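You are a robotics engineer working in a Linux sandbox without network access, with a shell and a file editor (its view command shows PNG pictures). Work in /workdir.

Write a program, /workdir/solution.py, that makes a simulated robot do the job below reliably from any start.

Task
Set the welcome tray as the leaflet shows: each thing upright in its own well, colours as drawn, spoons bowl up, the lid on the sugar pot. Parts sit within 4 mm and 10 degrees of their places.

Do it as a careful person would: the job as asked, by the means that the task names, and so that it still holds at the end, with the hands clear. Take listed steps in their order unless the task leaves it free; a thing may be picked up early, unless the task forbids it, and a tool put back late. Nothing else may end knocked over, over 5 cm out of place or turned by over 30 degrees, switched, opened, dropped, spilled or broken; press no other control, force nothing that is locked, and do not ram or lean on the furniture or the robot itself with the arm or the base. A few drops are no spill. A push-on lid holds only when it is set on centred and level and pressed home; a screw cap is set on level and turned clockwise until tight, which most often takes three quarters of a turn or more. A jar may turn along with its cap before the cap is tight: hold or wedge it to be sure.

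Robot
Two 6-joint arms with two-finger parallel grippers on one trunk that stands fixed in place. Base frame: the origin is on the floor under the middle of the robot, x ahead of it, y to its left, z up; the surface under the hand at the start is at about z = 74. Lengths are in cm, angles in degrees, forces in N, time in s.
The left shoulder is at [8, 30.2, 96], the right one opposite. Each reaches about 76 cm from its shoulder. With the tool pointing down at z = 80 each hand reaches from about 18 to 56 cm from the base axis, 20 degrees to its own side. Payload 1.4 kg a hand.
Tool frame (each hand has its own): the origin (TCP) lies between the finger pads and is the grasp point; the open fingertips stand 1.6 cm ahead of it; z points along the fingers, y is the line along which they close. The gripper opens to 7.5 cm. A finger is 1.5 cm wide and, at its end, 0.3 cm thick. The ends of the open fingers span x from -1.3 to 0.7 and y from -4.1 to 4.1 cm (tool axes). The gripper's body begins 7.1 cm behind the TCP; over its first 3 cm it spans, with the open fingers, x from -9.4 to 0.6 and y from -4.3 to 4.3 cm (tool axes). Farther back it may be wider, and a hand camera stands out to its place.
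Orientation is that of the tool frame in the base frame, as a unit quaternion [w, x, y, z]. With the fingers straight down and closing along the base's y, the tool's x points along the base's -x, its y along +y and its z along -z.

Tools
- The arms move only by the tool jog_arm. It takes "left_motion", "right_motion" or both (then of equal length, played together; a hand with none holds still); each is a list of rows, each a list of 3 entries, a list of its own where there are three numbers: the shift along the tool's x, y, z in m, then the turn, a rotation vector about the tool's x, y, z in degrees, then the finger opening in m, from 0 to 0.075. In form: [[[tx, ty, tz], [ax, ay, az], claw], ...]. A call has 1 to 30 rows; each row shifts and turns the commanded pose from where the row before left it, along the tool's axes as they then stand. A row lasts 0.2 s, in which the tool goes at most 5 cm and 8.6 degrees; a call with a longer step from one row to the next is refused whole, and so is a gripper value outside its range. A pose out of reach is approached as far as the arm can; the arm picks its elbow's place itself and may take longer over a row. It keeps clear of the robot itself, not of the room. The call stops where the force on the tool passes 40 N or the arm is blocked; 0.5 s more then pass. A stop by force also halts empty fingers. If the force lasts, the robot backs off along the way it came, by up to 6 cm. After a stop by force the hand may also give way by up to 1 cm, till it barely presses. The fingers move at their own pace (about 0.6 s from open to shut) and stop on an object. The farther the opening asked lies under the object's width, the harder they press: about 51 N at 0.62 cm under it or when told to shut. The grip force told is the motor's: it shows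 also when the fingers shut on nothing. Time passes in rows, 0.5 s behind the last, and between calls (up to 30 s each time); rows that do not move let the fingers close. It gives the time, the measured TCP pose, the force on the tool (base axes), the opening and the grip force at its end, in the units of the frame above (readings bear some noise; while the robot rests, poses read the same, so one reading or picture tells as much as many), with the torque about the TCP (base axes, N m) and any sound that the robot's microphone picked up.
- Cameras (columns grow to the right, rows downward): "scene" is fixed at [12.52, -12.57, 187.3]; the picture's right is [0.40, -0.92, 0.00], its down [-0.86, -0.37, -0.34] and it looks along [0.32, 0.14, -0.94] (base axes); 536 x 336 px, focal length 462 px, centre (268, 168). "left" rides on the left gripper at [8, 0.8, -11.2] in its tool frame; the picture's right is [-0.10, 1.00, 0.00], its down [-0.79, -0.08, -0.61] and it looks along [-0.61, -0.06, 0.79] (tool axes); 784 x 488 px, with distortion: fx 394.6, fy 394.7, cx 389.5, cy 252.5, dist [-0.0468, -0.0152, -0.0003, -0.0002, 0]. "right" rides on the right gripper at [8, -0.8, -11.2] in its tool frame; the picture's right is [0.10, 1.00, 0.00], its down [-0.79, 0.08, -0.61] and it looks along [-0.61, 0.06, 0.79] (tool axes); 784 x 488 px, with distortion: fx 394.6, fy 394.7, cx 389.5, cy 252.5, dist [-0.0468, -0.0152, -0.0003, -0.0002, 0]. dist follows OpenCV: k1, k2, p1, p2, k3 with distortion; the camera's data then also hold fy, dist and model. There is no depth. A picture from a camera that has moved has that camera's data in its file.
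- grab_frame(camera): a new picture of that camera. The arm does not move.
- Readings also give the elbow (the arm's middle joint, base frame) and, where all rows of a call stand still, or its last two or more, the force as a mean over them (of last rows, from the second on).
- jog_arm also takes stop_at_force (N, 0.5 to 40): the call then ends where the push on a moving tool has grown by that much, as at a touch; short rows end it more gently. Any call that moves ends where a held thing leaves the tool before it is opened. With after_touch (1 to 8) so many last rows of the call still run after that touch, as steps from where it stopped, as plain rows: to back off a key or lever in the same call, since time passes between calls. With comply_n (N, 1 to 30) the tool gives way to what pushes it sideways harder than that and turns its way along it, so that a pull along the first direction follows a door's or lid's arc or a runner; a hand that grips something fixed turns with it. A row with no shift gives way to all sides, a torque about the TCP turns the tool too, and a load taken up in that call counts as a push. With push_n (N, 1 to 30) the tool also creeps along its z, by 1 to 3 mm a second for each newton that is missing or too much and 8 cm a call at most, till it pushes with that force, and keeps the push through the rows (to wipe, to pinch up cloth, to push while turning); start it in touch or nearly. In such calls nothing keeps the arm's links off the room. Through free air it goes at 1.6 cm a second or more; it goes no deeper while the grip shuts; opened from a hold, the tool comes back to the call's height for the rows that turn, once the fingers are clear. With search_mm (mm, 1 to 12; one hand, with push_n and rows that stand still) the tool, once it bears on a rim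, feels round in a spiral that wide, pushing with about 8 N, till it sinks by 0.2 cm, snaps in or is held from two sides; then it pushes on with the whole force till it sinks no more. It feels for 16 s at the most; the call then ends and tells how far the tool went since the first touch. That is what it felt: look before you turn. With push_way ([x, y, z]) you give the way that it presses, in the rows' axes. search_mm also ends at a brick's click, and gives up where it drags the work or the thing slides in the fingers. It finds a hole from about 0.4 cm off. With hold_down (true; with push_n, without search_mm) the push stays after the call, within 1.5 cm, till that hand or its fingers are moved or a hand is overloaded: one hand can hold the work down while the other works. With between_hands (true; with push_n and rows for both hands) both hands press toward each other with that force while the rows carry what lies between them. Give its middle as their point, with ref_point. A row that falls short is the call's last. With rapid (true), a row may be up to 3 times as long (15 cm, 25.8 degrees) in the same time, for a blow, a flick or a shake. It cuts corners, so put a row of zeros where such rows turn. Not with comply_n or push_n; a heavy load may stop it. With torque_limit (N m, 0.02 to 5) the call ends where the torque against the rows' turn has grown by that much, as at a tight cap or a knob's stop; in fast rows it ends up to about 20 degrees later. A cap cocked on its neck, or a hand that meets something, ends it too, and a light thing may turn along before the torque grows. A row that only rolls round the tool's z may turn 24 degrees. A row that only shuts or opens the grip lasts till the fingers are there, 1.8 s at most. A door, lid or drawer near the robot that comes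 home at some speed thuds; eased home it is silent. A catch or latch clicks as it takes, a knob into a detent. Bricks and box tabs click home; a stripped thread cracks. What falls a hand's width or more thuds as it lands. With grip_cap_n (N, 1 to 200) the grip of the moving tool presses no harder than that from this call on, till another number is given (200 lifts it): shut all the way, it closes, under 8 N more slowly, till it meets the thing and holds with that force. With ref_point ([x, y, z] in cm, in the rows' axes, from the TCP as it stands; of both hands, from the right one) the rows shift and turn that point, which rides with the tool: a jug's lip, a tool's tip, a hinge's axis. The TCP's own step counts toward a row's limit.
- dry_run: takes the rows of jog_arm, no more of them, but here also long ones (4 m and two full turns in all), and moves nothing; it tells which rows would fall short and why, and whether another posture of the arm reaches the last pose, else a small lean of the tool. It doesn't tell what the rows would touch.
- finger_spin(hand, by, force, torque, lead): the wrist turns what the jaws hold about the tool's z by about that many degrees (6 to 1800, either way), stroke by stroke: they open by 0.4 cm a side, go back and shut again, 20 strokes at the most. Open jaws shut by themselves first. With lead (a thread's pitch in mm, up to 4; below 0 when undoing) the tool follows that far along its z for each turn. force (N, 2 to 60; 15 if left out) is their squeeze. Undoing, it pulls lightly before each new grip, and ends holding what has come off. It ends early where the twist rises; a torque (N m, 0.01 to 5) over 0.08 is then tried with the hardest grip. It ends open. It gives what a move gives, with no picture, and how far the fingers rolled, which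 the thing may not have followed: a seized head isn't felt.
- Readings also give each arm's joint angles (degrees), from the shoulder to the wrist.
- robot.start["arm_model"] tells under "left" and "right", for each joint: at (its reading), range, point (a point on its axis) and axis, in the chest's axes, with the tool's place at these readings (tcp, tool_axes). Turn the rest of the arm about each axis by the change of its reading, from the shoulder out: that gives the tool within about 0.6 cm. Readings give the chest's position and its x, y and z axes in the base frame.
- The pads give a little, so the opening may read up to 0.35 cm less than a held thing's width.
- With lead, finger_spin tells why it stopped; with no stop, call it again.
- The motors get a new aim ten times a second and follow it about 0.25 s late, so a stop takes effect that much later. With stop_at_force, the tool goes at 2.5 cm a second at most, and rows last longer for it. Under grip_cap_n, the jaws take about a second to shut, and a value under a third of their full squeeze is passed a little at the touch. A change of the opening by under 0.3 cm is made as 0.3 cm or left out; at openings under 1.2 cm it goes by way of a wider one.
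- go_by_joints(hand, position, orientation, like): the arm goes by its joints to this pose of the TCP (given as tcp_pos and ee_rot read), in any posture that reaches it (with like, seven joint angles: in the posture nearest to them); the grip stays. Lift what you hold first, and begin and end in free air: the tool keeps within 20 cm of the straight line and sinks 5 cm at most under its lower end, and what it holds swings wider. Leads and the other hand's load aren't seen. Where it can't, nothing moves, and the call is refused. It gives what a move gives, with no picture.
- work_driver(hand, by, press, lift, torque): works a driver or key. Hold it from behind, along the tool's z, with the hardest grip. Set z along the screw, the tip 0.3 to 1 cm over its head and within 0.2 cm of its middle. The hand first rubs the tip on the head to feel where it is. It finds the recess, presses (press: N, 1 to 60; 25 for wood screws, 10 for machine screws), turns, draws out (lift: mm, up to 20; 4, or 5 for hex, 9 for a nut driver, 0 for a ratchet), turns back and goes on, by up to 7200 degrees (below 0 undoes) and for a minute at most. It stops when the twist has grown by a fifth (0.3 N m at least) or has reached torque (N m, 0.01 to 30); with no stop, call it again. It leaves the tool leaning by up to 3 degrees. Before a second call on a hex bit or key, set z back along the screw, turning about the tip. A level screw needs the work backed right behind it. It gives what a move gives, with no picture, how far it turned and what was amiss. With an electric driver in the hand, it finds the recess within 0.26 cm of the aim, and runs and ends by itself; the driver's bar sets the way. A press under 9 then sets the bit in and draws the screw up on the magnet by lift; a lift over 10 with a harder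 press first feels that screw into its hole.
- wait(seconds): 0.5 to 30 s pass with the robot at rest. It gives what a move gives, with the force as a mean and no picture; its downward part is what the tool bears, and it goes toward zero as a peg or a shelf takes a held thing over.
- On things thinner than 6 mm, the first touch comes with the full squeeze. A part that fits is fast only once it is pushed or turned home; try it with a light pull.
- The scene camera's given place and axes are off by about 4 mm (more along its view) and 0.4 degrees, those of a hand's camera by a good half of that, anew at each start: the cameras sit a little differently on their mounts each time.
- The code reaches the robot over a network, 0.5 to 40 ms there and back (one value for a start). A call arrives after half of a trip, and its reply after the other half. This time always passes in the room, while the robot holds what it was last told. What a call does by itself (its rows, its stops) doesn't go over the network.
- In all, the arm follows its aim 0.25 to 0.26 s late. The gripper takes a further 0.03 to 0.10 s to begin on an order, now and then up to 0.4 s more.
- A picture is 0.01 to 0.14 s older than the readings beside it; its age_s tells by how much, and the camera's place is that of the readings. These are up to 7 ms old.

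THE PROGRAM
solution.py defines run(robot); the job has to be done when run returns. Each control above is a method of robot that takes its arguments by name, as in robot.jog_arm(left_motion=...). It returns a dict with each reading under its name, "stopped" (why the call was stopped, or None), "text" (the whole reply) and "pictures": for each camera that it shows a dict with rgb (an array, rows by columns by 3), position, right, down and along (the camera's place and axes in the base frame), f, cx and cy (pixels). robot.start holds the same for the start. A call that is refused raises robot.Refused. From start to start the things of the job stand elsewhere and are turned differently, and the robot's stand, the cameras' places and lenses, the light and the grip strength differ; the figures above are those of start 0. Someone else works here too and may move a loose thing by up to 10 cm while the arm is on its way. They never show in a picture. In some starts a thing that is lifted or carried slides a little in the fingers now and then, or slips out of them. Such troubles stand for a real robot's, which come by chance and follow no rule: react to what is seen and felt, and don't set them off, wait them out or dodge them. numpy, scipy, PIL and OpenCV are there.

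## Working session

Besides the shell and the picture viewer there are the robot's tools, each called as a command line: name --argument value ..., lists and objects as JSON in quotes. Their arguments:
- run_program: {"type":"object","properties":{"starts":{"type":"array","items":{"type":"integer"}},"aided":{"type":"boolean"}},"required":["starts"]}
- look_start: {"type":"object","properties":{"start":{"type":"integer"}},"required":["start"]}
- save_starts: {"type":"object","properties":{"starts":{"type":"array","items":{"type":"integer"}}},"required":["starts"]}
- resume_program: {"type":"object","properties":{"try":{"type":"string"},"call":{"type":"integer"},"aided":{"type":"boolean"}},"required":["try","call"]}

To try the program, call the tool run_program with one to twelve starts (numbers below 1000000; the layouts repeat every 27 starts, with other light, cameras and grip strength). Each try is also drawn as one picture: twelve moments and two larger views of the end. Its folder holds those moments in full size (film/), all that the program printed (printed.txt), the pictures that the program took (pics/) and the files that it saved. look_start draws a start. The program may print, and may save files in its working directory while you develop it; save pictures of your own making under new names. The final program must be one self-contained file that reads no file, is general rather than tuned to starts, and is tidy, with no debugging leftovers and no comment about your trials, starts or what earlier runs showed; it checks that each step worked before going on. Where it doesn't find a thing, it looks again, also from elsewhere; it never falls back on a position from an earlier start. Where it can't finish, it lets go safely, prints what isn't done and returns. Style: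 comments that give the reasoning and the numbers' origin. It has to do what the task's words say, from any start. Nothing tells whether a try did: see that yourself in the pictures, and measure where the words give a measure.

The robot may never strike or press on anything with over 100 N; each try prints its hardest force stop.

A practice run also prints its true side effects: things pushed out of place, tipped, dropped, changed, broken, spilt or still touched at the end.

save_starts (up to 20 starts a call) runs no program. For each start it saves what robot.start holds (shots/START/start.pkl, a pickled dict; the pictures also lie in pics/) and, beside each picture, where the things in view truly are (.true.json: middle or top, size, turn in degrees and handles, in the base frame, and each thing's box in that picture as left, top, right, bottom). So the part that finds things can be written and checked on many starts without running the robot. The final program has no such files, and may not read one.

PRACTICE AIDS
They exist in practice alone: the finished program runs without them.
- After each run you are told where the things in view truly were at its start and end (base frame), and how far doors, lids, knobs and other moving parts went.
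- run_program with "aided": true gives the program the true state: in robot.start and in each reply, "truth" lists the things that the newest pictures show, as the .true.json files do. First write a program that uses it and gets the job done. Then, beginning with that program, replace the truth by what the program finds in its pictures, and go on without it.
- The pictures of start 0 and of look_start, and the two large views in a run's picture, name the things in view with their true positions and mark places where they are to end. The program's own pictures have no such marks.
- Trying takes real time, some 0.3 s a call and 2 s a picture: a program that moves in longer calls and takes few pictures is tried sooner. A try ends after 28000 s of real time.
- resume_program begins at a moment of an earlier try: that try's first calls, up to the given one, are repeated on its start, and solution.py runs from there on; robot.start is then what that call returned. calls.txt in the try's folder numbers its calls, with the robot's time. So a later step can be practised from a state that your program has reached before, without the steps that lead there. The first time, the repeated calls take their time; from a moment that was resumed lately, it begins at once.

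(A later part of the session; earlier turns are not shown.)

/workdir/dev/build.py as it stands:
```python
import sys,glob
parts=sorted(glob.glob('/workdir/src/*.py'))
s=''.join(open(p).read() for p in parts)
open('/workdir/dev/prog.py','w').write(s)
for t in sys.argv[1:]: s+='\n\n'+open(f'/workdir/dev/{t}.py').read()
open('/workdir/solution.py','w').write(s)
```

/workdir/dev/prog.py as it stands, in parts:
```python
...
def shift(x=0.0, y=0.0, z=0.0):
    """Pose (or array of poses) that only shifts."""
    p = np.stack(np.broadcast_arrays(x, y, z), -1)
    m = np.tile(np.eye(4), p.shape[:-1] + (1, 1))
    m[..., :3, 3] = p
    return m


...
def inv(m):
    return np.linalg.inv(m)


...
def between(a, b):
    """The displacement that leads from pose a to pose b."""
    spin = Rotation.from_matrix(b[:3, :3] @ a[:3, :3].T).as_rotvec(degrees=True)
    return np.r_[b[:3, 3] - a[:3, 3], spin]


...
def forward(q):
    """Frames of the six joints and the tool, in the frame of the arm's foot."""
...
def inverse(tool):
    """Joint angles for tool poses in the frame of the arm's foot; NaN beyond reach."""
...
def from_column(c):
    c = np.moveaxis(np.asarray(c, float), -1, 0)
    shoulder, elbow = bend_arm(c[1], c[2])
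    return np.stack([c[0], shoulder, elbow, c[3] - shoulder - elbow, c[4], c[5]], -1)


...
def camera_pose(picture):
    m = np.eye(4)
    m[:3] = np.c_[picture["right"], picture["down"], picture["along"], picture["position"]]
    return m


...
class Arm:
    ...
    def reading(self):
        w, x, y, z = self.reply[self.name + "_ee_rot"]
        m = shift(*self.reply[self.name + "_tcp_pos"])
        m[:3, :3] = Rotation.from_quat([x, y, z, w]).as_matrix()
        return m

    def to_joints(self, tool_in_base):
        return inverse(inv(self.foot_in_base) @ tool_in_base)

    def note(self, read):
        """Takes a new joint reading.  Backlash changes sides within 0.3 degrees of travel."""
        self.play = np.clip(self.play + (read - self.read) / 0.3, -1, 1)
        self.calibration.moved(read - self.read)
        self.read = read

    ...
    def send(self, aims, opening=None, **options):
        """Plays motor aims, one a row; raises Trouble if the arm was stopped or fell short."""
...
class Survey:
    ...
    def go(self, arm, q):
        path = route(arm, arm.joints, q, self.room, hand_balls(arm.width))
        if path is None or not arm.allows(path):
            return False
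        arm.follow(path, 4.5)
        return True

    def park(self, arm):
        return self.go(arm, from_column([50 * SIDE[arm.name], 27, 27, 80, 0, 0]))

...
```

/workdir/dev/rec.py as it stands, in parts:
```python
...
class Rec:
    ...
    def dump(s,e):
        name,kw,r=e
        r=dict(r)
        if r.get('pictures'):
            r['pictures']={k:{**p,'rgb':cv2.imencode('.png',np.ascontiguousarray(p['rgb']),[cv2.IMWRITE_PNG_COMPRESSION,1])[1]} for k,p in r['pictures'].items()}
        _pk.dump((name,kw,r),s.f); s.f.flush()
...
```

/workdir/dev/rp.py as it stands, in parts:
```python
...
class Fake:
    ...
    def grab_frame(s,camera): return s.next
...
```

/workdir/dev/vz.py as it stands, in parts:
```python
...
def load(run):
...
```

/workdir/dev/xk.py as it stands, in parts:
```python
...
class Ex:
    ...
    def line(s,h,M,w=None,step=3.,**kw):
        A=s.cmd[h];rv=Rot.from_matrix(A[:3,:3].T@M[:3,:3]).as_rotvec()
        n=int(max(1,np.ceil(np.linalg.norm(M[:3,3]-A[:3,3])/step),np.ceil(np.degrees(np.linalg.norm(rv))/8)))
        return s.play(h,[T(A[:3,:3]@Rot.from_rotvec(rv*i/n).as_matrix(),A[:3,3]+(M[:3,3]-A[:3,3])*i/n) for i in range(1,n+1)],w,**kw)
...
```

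```bash
cd /workdir/dev; cat > l2.py <<'EOF'
import pickle,numpy as np,cv2
np.set_printoptions(precision=2,suppress=True,linewidth=200)
W,H=260,200
im=np.full((H*3,W*6,3),255,np.uint8)
for r,s in enumerate((0,2,5)):
    L=pickle.load(open(f'/workdir/runs/012_start{s}/servo.pkl','rb'))
    n=len(L)//3
    for p in range(3):
        l=L[p*n:(p+1)*n];st=[e for e in l if e[0]=='stair'];base=st[0][1]-.1
        A=np.array([e[1] for e in st])-base;R=np.array([e[2] for e in st])-base
        for j in range(6):
            pts=np.c_[W*j+W/2+A[:,j]*90,H*r+H/2-R[:,j]*70].astype(np.int32)
            cv2.polylines(im,[pts],False,[(255,0,0),(0,160,0),(0,0,255)][p],1)
            cv2.line(im,(W*j,H*r+H//2),(W*j+W,H*r+H//2),(200,200,200));cv2.line(im,(W*j+W//2,H*r),(W*j+W//2,H*r+H),(200,200,200))
        E=A-R
        up,dn=E[8:12].mean(0),E[26:36].mean(0)
        print(s,p,'lag',(up-dn)/2,'bias',(up+dn)/2,'sd',E[26:36].std(0))
        w=[e for e in l if e[0]=='wait'];print('   creep',w[-1][2]-st[-1][2])
        lag,bias=(up-dn)/2,(up+dn)/2
        for kind in('rand1','rand3'):
            res=np.array([b[2]-np.clip(a[2],b[1]-bias-lag,b[1]-bias+lag) for a,b in zip(l,l[1:]) if b[0]==kind])
            print('   ',kind,res.std(0))
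cv2.imwrite('/tmp/a.png',im)
EOF
python l2.py
```

```text
0 0 lag [ 0.21  0.3  -0.03  0.1   0.14  0.34] bias [-0.09 -0.   -0.11  0.02  0.04 -0.08] sd [0.07 0.16 0.22 0.2  0.11 0.15]
   creep [ 0.02 -0.01  0.04 -0.03 -0.    0.02]
    rand1 [0.14 0.13 0.18 0.08 0.15 0.14]
    rand3 [0.12 0.12 0.25 0.19 0.2  0.16]
0 1 lag [0.11 0.12 0.15 0.01 0.1  0.22] bias [-0.06 -0.1   0.27 -0.16  0.07 -0.02] sd [0.08 0.12 0.29 0.28 0.09 0.09]
   creep [ 0.25 -0.09  0.13 -0.07 -0.07  0.  ]
    rand1 [0.13 0.25 0.47 0.37 0.22 0.18]
    rand3 [0.1  0.14 0.46 0.34 0.19 0.09]
0 2 lag [0.14 0.21 0.11 0.08 0.32 0.24] bias [-0.08  0.17 -0.17 -0.02  0.01 -0.09] sd [0.11 0.16 0.12 0.12 0.07 0.09]
   creep [ 0.04  0.01 -0.04  0.03  0.    0.04]
    rand1 [0.14 0.17 0.14 0.17 0.13 0.22]
    rand3 [0.11 0.11 0.18 0.26 0.12 0.1 ]
2 0 lag [ 0.06  0.33 -0.05  0.13  0.19  0.16] bias [-0.07  0.08 -0.3   0.17 -0.05 -0.14] sd [0.07 0.13 0.14 0.17 0.1  0.05]
   creep [ 0.01 -0.04  0.1  -0.06 -0.    0.01]
    rand1 [0.1  0.16 0.3  0.17 0.1  0.14]
    rand3 [0.12 0.18 0.16 0.2  0.09 0.11]
2 1 lag [ 0.15  0.25 -0.09  0.1   0.18  0.07] bias [ 0.   -0.34  0.32 -0.18  0.02 -0.09] sd [0.06 0.24 0.45 0.38 0.18 0.1 ]
   creep [ 0.02  0.03 -0.07  0.04 -0.01  0.02]
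    rand1 [0.11 0.24 0.45 0.4  0.1  0.11]
    rand3 [0.08 0.24 0.33 0.26 0.1  0.12]
2 2 lag [0.03 0.16 0.22 0.15 0.29 0.05] bias [-0.14  0.21 -0.19 -0.05  0.04 -0.25] sd [0.06 0.09 0.08 0.11 0.11 0.07]
   creep [-0.   -0.1   0.09 -0.15  0.05 -0.02]
    rand1 [0.13 0.17 0.15 0.13 0.1  0.15]
    rand3 [0.17 0.19 0.14 0.19 0.09 0.19]
5 0 lag [ 0.05  0.41 -0.04  0.21  0.28  0.16] bias [-0.07 -0.15 -0.03  0.09 -0.   -0.03] sd [0.1  0.09 0.11 0.11 0.12 0.1 ]
   creep [ 0.11  0.11 -0.06 -0.17  0.01  0.11]
    rand1 [0.12 0.13 0.18 0.15 0.1  0.12]
    rand3 [0.08 0.14 0.17 0.18 0.14 0.15]
5 1 lag [ 0.1   0.34 -0.05  0.05  0.33  0.11] bias [-0.01 -0.17  0.25 -0.06  0.08 -0.02] sd [0.05 0.09 0.33 0.24 0.12 0.07]
   creep [ 0.    0.04  0.17  0.02  0.13 -0.1 ]
    rand1 [0.09 0.14 0.25 0.22 0.14 0.09]
    rand3 [0.08 0.16 0.4  0.29 0.2  0.09]
5 2 lag [0.08 0.18 0.16 0.23 0.33 0.14] bias [-0.12  0.15 -0.14  0.01 -0.05 -0.22] sd [0.07 0.09 0.09 0.15 0.14 0.1 ]
   creep [ 0.02 -0.02  0.03  0.    0.    0.02]
    rand1 [0.13 0.15 0.18 0.16 0.11 0.2 ]
    rand3 [0.13 0.11 0.15 0.14 0.12 0.16]
```

View /tmp/a.png

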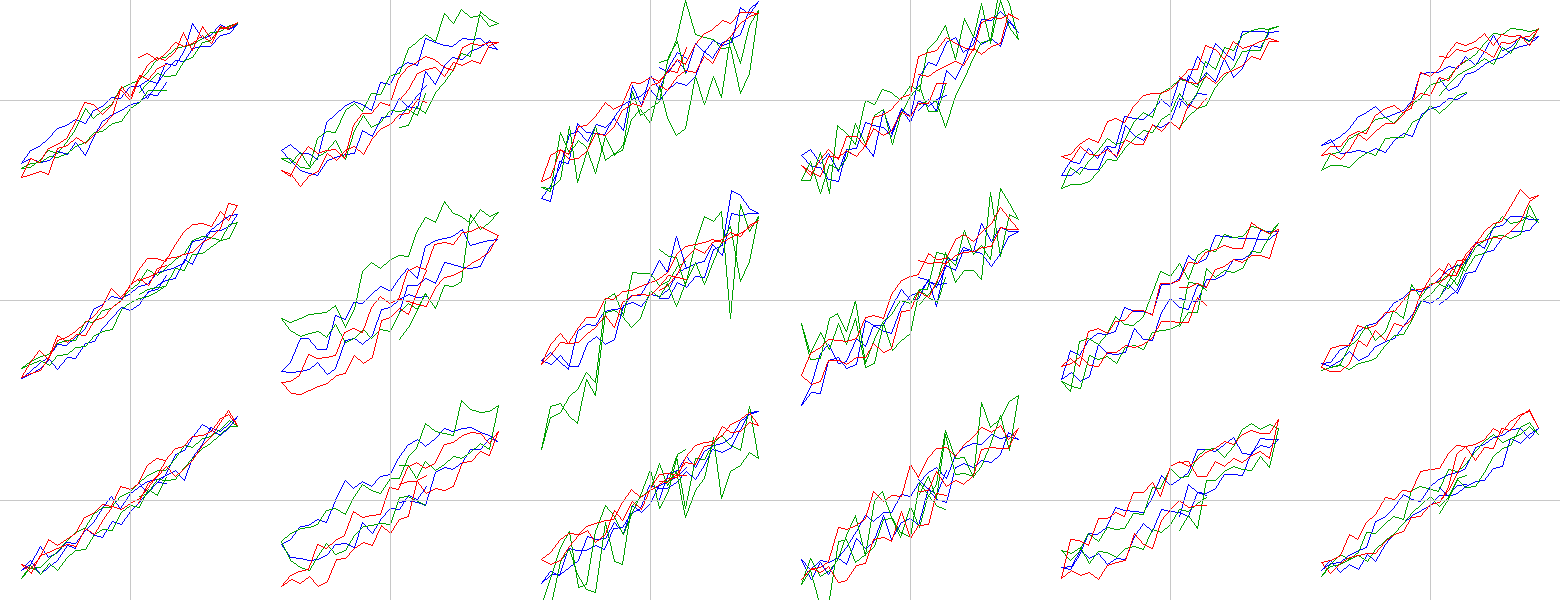

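```bash
cd /workdir/dev; cat > r_servo.py <<'EOF'
def run(robot):
    S=Survey(robot); log=[]
    L,R=S.arms['left'],S.arms['right']
    S.park(L); arm=R
    rng=np.random.default_rng(1)
    def rec(k,pic=False):
        r=dict(arm.reply); r.pop('pictures',None); r.pop('truth',None)
        c=camera_pose(robot.grab_frame(camera='right')['pictures']['right'])@inv(arm.given_mount) if pic else None
        log.append((k,arm.aim.copy(),arm.read.copy(),r,c,arm.foot_in_base@forward(arm.aim)[6],arm.reading()))
    for c in ([30,44,14,60,10,30],):
        S.go(arm,from_column(c))
        arm.send(np.array([arm.aim]*2)); rec('go')
        base=arm.aim.copy()
        for k in range(8):
            arm.send(np.array([arm.aim])); rec('still',True)
        for k in range(5):
            arm.reply=robot.wait(seconds=1); arm.note(arm.to_joints(arm.reading())); rec('wait',True)
        for d in list(np.arange(0.1,1.25,.1)):
            arm.send(np.array([base+d*np.array([1,0,0,0,0,0])])); rec('swing',True)
        T=forward(arm.aim)[6]
        for ax in (Z,X):
          for d in list(np.arange(0.1,1.05,.1))+list(np.arange(.9,-.05,-.1)):
            arm.send(np.array([inverse(shift(*-d*ax)@T)])); rec('lin')
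    _pk.dump(log,open('servo.pkl','wb'))
EOF
python build.py rec r_servo
```

```text
(no output)
```

run_program --starts '[2]'

```text
start 2: the program ran to its end; ended at 59 s after 95 calls; force stops 0; side effects: none; picture: runs/013_start2/film.png
truly, at the start (base frame, cm): blue tea carton middle [51.5, 15.9, 78.4], turned -90.0 degrees; green tea carton middle [50.7, 32.1, 78.4], turned 54.0 degrees; yellow tea carton middle [48.6, 23.1, 78.4], turned 133.0 degrees; shortbread packet middle [40.7, 34.9, 79.0], turned -103.0 degrees; shortbread packet middle [35.6, 23.8, 79.0], turned -163.0 degrees; small milk bottle middle [43.5, 17.0, 79.8], turned -90.0 degrees; mini red jam jar middle [27.5, 10.6, 77.4], turned -175.0 degrees; mini orange jam jar middle [24.5, 0.6, 77.4], turned -79.0 degrees; mini purple jam jar middle [30.2, 16.7, 77.4], turned 85.0 degrees; gold coffee capsule middle [26.3, 34.0, 76.7], turned 32.0 degrees; teal coffee capsule middle [37.4, 18.1, 76.7], turned 138.0 degrees; gold coffee capsule middle [24.4, 23.7, 76.7], turned -148.0 degrees; teal coffee capsule middle [26.1, -11.0, 76.7], turned -30.0 degrees; blue rimmed cup middle [26.3, -22.5, 78.1], turned -68.0 degrees; coffee spoon middle [52.4, -30.2, 80.9], turned -90.0 degrees; blue rimmed cup middle [29.4, -38.8, 78.1], turned -151.0 degrees
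truly, at the end (base frame, cm): blue tea carton middle [51.5, 15.9, 78.4], turned -90.0 degrees; green tea carton middle [50.7, 32.1, 78.4], turned 54.0 degrees; yellow tea carton middle [48.6, 23.1, 78.4], turned 133.0 degrees; shortbread packet middle [40.7, 34.9, 79.0], turned -103.0 degrees; shortbread packet middle [35.6, 23.8, 79.0], turned -163.0 degrees; small milk bottle middle [43.5, 17.0, 79.8], turned -90.0 degrees; mini red jam jar middle [27.5, 10.6, 77.4], turned -175.0 degrees; mini orange jam jar middle [24.5, 0.6, 77.4], turned -79.0 degrees; mini purple jam jar middle [30.2, 16.7, 77.4], turned 85.0 degrees; gold coffee capsule middle [26.3, 34.0, 76.7], turned 32.0 degrees; teal coffee capsule middle [37.4, 18.1, 76.7], turned 138.0 degrees; gold coffee capsule middle [24.4, 23.7, 76.7], turned -148.0 degrees; teal coffee capsule middle [26.1, -11.0, 76.7], turned -30.0 degrees; blue rimmed cup middle [26.3, -22.5, 78.1], turned -68.0 degrees; coffee spoon middle [52.4, -30.2, 80.9], turned -90.0 degrees; blue rimmed cup middle [29.4, -38.8, 78.1], turned -151.0 degrees
```

```bash
cd /workdir/dev; cat > l3.py <<'EOF'
from prog import *
import pickle,glob
np.set_printoptions(precision=2,suppress=True,linewidth=200)
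L=pickle.load(open(sorted(glob.glob('/workdir/runs/*_start2/servo.pkl'))[-1],'rb'))
T0=L[0][5]
for k,aim,read,r,c,A,R in L:
    print(k,between(T0,A)[:3],between(A,R),r['right_joint angles'],'' if c is None else between(R,c)[:3])
print(L[3][3]['text'])
EOF
python l3.py
```

```text
go [0. 0. 0.] [ 0.24 -0.15  0.36  0.05 -0.57 -0.06] [29.8, 46.1, 0.0, 66.8, 36.6, 80.2, 29.8] 
still [0. 0. 0.] [ 0.24 -0.15  0.35  0.05 -0.57 -0.06] [29.8, 46.1, 0.0, 66.8, 36.6, 80.2, 29.8] [-0.02 -0.01  0.03]
still [0. 0. 0.] [ 0.24 -0.15  0.35  0.05 -0.57 -0.06] [29.8, 46.1, 0.0, 66.8, 36.6, 80.2, 29.8] [-0.02 -0.01  0.03]
still [0. 0. 0.] [ 0.23 -0.15  0.35  0.05 -0.57 -0.06] [29.8, 46.1, 0.0, 66.8, 36.6, 80.2, 29.8] [-0.01 -0.01  0.02]
still [0. 0. 0.] [ 0.23 -0.15  0.34  0.05 -0.57 -0.06] [29.8, 46.1, 0.0, 66.8, 36.6, 80.2, 29.8] [-0.01 -0.01  0.03]
still [0. 0. 0.] [ 0.23 -0.15  0.34  0.05 -0.57 -0.06] [29.8, 46.1, 0.0, 66.8, 36.6, 80.2, 29.8] [-0.01 -0.    0.03]
still [0. 0. 0.] [ 0.22 -0.15  0.34  0.05 -0.57 -0.06] [29.8, 46.1, 0.0, 66.8, 36.6, 80.2, 29.8] [-0.02 -0.    0.02]
still [0. 0. 0.] [ 0.22 -0.15  0.33  0.05 -0.57 -0.06] [29.8, 46.1, 0.0, 66.8, 36.6, 80.2, 29.8] [-0.02 -0.    0.02]
still [0. 0. 0.] [ 0.22 -0.15  0.33 -0.06 -0.57 -0.08] [29.8, 46.1, 0.0, 66.8, 36.6, 80.2, 29.8] [-0.02 -0.    0.02]
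wait [0. 0. 0.] [ 0.2  -0.14  0.3   0.07 -0.54 -0.17] [29.8, 46.1, 0.0, 66.8, 36.6, 80.2, 29.8] [-0.01 -0.01  0.05]
wait [0. 0. 0.] [ 0.2  -0.14  0.3  -0.04 -0.54 -0.19] [29.8, 46.1, 0.0, 66.8, 36.6, 80.2, 29.8] [-0.01 -0.01  0.04]
wait [0. 0. 0.] [ 0.19 -0.14  0.29 -0.08 -0.55 -0.08] [29.9, 46.1, 0.0, 66.8, 36.6, 80.2, 29.8] [-0.01 -0.01  0.04]
wait [0. 0. 0.] [ 0.19 -0.14  0.28 -0.08 -0.44 -0.06] [29.9, 46.1, 0.0, 66.9, 36.6, 80.2, 29.8] [-0.01 -0.01  0.05]
wait [0. 0. 0.] [ 0.18 -0.14  0.28 -0.08 -0.44 -0.06] [29.9, 46.1, 0.0, 66.9, 36.6, 80.2, 29.8] [0.02 0.01 0.03]
swing [-0.06  0.08  0.  ] [ 0.18 -0.1   0.29 -0.08 -0.44 -0.16] [30.0, 46.1, 0.0, 66.9, 36.6, 80.2, 29.9] [ 0.01 -0.02  0.01]
swing [-0.11  0.16  0.  ] [ 0.2  -0.12  0.3   0.05 -0.46 -0.23] [30.1, 46.1, 0.0, 66.9, 36.6, 80.2, 30.0] [-0.01  0.01  0.01]
swing [-0.17  0.23  0.  ] [ 0.12 -0.14  0.24 -0.02 -0.26 -0.07] [30.1, 46.2, 0.0, 66.8, 36.8, 80.0, 29.8] [ 0.02 -0.01 -0.  ]
swing [-0.22  0.31  0.  ] [ 0.16 -0.17  0.21 -0.02 -0.26 -0.17] [30.2, 46.2, 0.0, 66.8, 36.8, 80.1, 29.9] [ 0.   -0.01  0.  ]
swing [-0.28  0.39  0.  ] [ 0.13 -0.13  0.21 -0.04 -0.28 -0.16] [30.3, 46.2, 0.0, 66.9, 36.7, 80.1, 29.9] [ 0.02 -0.01 -0.  ]
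swing [-0.33  0.47  0.  ] [ 0.14 -0.16  0.22 -0.06 -0.2  -0.12] [30.4, 46.2, 0.0, 66.8, 36.8, 80.1, 30.0] [-0.    0.02 -0.  ]
swing [-0.39  0.54  0.  ] [ 0.17 -0.19  0.22  0.05 -0.19 -0.2 ] [30.5, 46.2, 0.0, 66.8, 36.8, 80.1, 30.0] [-0.01  0.02  0.01]
swing [-0.45  0.62  0.  ] [ 0.16 -0.1   0.24  0.12 -0.39  0.03] [30.7, 46.2, 0.0, 66.9, 36.6, 80.0, 29.9] [-0.01 -0.01  0.03]
swing [-0.5  0.7  0. ] [ 0.21 -0.15  0.2   0.05 -0.19 -0.4 ] [30.7, 46.3, 0.0, 66.8, 36.7, 80.1, 30.0] [-0.01 -0.01  0.04]
swing [-0.56  0.77  0.  ] [ 0.21 -0.25  0.17  0.09 -0.15 -0.13] [30.7, 46.3, 0.0, 66.8, 36.8, 79.9, 29.9] [-0.    0.02  0.02]
swing [-0.61  0.85  0.  ] [ 0.13 -0.19  0.21  0.07 -0.17 -0.12] [30.9, 46.2, 0.0, 66.8, 36.8, 80.0, 29.9] [0.06 0.02 0.01]
swing [-0.67  0.93  0.  ] [ 0.13 -0.17  0.19  0.07 -0.06 -0.2 ] [31.0, 46.2, 0.0, 66.9, 36.7, 80.0, 29.9] [ 0.06 -0.01  0.02]
lin [-0.67  0.93 -0.1 ] [ 0.13 -0.16  0.27  0.07 -0.06 -0.2 ] [31.0, 46.3, 0.0, 66.8, 36.7, 80.0, 29.9] 
lin [-0.67  0.93 -0.2 ] [ 0.1  -0.16  0.27  0.07 -0.06 -0.2 ] [31.0, 46.2, 0.0, 67.2, 36.4, 80.0, 29.9] 
lin [-0.67  0.93 -0.3 ] [ 0.11 -0.17  0.33  0.07 -0.06 -0.2 ] [31.0, 46.3, 0.0, 67.2, 36.4, 80.0, 29.9] 
lin [-0.67  0.93 -0.4 ] [ 0.08 -0.12  0.4   0.07 -0.06 -0.2 ] [31.0, 46.3, 0.0, 67.2, 36.4, 80.0, 30.0] 
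lin [-0.67  0.93 -0.5 ] [ 0.11 -0.13  0.44  0.05 -0.2  -0.11] [31.0, 46.3, 0.0, 67.4, 36.1, 80.0, 30.0] 
lin [-0.67  0.93 -0.6 ] [ 0.12 -0.07  0.39  0.18 -0.21 -0.08] [31.1, 46.4, 0.0, 67.5, 35.9, 80.0, 30.0] 
lin [-0.67  0.93 -0.7 ] [ 0.09 -0.03  0.5   0.18 -0.21 -0.08] [31.1, 46.4, 0.0, 67.5, 35.8, 80.0, 30.0] 
lin [-0.67  0.93 -0.8 ] [ 0.11 -0.02  0.42  0.18 -0.21 -0.08] [31.1, 46.5, 0.0, 67.7, 35.5, 80.0, 30.0] 
lin [-0.67  0.93 -0.9 ] [ 0.04 -0.06  0.32  0.16 -0.08 -0.07] [31.1, 46.5, 0.0, 68.2, 35.1, 80.0, 30.0] 
lin [-0.67  0.93 -1.  ] [ 0.03 -0.06  0.42  0.07 -0.06 -0.2 ] [31.1, 46.5, 0.0, 68.2, 35.1, 80.0, 30.0] 
lin [-0.67  0.93 -0.9 ] [ 0.06 -0.1   0.33  0.16 -0.08 -0.07] [31.1, 46.5, 0.0, 68.2, 35.1, 80.0, 30.0] 
lin [-0.67  0.93 -0.8 ] [ 0.03 -0.04  0.23  0.03 -0.11  0.02] [31.1, 46.5, 0.0, 68.2, 35.1, 80.0, 30.0] 
lin [-0.67  0.93 -0.7 ] [ 0.03 -0.07  0.12  0.03 -0.11  0.02] [31.1, 46.5, 0.0, 68.2, 35.2, 80.0, 30.0] 
lin [-0.67  0.93 -0.6 ] [ 0.09 -0.05  0.12  0.18 -0.1  -0.06] [31.1, 46.5, 0.0, 67.9, 35.3, 80.0, 30.0] 
lin [-0.67  0.93 -0.5 ] [ 0.01 -0.08 -0.   -0.06 -0.09 -0.11] [31.1, 46.5, 0.0, 67.9, 35.6, 80.0, 30.0] 
lin [-0.67  0.93 -0.4 ] [ 0.02 -0.05 -0.01 -0.06 -0.09 -0.11] [31.1, 46.6, 0.0, 67.7, 35.8, 80.0, 30.0] 
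lin [-0.67  0.93 -0.3 ] [ 0.05 -0.09 -0.01 -0.07  0.02 -0.08] [31.1, 46.6, 0.0, 67.4, 36.1, 80.0, 30.0] 
lin [-0.67  0.93 -0.2 ] [ 0.05 -0.08 -0.01 -0.07  0.02 -0.08] [31.1, 46.6, 0.0, 67.1, 36.4, 80.0, 30.0] 
lin [-0.67  0.93 -0.1 ] [ 0.04 -0.05 -0.02 -0.07  0.02 -0.08] [31.1, 46.6, 0.0, 66.9, 36.6, 80.0, 30.0] 
lin [-0.67  0.93  0.  ] [ 0.07 -0.07 -0.02 -0.07  0.02 -0.08] [31.1, 46.6, 0.0, 66.6, 36.9, 80.0, 30.0] 
lin [-0.77  0.93  0.  ] [ 0.15 -0.06 -0.01 -0.07  0.02 -0.08] [31.1, 46.6, 0.0, 66.7, 36.8, 80.0, 30.0] 
lin [-0.87  0.93  0.  ] [ 0.15 -0.08 -0.17 -0.1   0.26 -0.04] [31.2, 46.5, 0.0, 67.0, 36.7, 80.0, 30.0] 
lin [-0.97  0.93 -0.  ] [ 0.03 -0.19 -0.32 -0.33  0.48 -0.03] [31.2, 46.2, 0.0, 67.9, 36.4, 80.0, 30.0] 
lin [-1.07  0.93  0.  ] [ 0.11 -0.16 -0.33 -0.33  0.48 -0.03] [31.2, 46.2, 0.0, 67.9, 36.5, 80.0, 30.1] 
lin [-1.17  0.93  0.  ] [ 0.14 -0.17 -0.3  -0.22  0.48 -0.01] [31.2, 46.0, 0.0, 68.2, 36.4, 80.0, 30.1] 
lin [-1.27  0.93  0.  ] [ 0.07 -0.11 -0.36 -0.31  0.61 -0.12] [31.4, 45.8, 0.0, 68.7, 36.1, 80.0, 30.2] 
lin [-1.37  0.93 -0.  ] [ 0.13 -0.19 -0.39 -0.36  0.72  0.01] [31.3, 45.7, 0.0, 68.9, 36.0, 80.0, 30.2] 
lin [-1.47  0.93 -0.  ] [ 0.05 -0.25 -0.43 -0.36  0.72  0.01] [31.4, 45.3, 0.0, 69.7, 35.8, 80.0, 30.2] 
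lin [-1.57  0.93  0.  ] [ 0.1  -0.23 -0.34 -0.22  0.59  0.01] [31.4, 45.1, 0.0, 69.8, 35.7, 80.0, 30.2] 
lin [-1.67  0.93 -0.  ] [ 0.07 -0.21 -0.33 -0.22  0.7   0.03] [31.5, 44.9, 0.0, 70.3, 35.5, 80.0, 30.3] 
lin [-1.57  0.93  0.  ] [-0.04 -0.21 -0.34 -0.22  0.7   0.03] [31.5, 44.9, 0.0, 70.3, 35.5, 80.0, 30.3] 
lin [-1.47  0.93 -0.  ] [-0.11 -0.23 -0.34 -0.22  0.7   0.03] [31.5, 44.9, 0.0, 70.2, 35.5, 80.0, 30.3] 
lin [-1.37  0.93 -0.  ] [-0.04 -0.17 -0.11  0.01  0.38  0.  ] [31.4, 44.9, 0.0, 69.7, 35.6, 80.0, 30.3] 
lin [-1.27  0.93  0.  ] [ 0.13 -0.2   0.11  0.06  0.16 -0.15] [31.2, 45.0, 0.0, 69.1, 35.9, 80.0, 30.3] 
lin [-1.17  0.93  0.  ] [-0.   -0.08  0.19  0.15  0.03 -0.04] [31.4, 45.0, 0.0, 69.0, 35.9, 80.0, 30.3] 
lin [-1.07  0.93  0.  ] [-0.02  0.1   0.16  0.15  0.03 -0.04] [31.5, 45.4, 0.0, 68.4, 36.1, 80.0, 30.3] 
lin [-0.97  0.93 -0.  ] [ 0.03  0.01  0.25  0.29 -0.1  -0.04] [31.3, 45.5, 0.0, 68.0, 36.2, 80.0, 30.3] 
lin [-0.87  0.93  0.  ] [ 0.05  0.06  0.26  0.3  -0.21 -0.06] [31.3, 45.8, 0.0, 67.5, 36.4, 80.0, 30.3] 
lin [-0.77  0.93  0.  ] [ 0.01  0.1   0.19  0.3  -0.21 -0.06] [31.3, 46.1, 0.0, 67.2, 36.5, 80.0, 30.3] 
lin [-0.67  0.93  0.  ] [ 0.01  0.1   0.18  0.29 -0.05 -0.15] [31.3, 46.3, 0.0, 66.8, 36.7, 80.0, 30.3] 
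t: 9.0
left_tcp_pos: [24.55, 52.06, 98.67]
left_ee_rot: [0.075, -0.421, 0.903, 0.037]
left_contact_force: [1.2, 1.2, 0.2]
left_mean force: [0.87, 1.03, 0.17]
left_moment: [0.01, 0.03, 0.05]
left_width: 7.5
left_finger_force: 0.0
left_joint angles: [-49.9, 4.2, 0.0, 97.9, 68.3, 90.2, 0.1]
left_elbow: [8.5, 33.0, 122.31]
right_tcp_pos: [50.81, 1.43, 88.18]
right_ee_rot: [0.186, -0.023, 0.961, 0.202]
right_contact_force: [0.4, 0.2, 1.0]
right_mean force: [0.77, 0.36, 0.62]
right_moment: [-0.02, 0.02, 0.04]
right_width: 7.5
right_finger_force: 0.0
right_joint angles: [29.8, 46.1, 0.0, 66.8, 36.6, 80.2, 29.8]
right_elbow: [24.2, -19.5, 114.29]
right joints allow a turn about the tool's z of: [90.0, -150.0]
chest position: [-0.01, 0.01, 96.0]
chest axes: [[1.0, 0.0, 0.0], [0.0, 1.0, 0.0], [0.0, 0.0, 1.0]]
```

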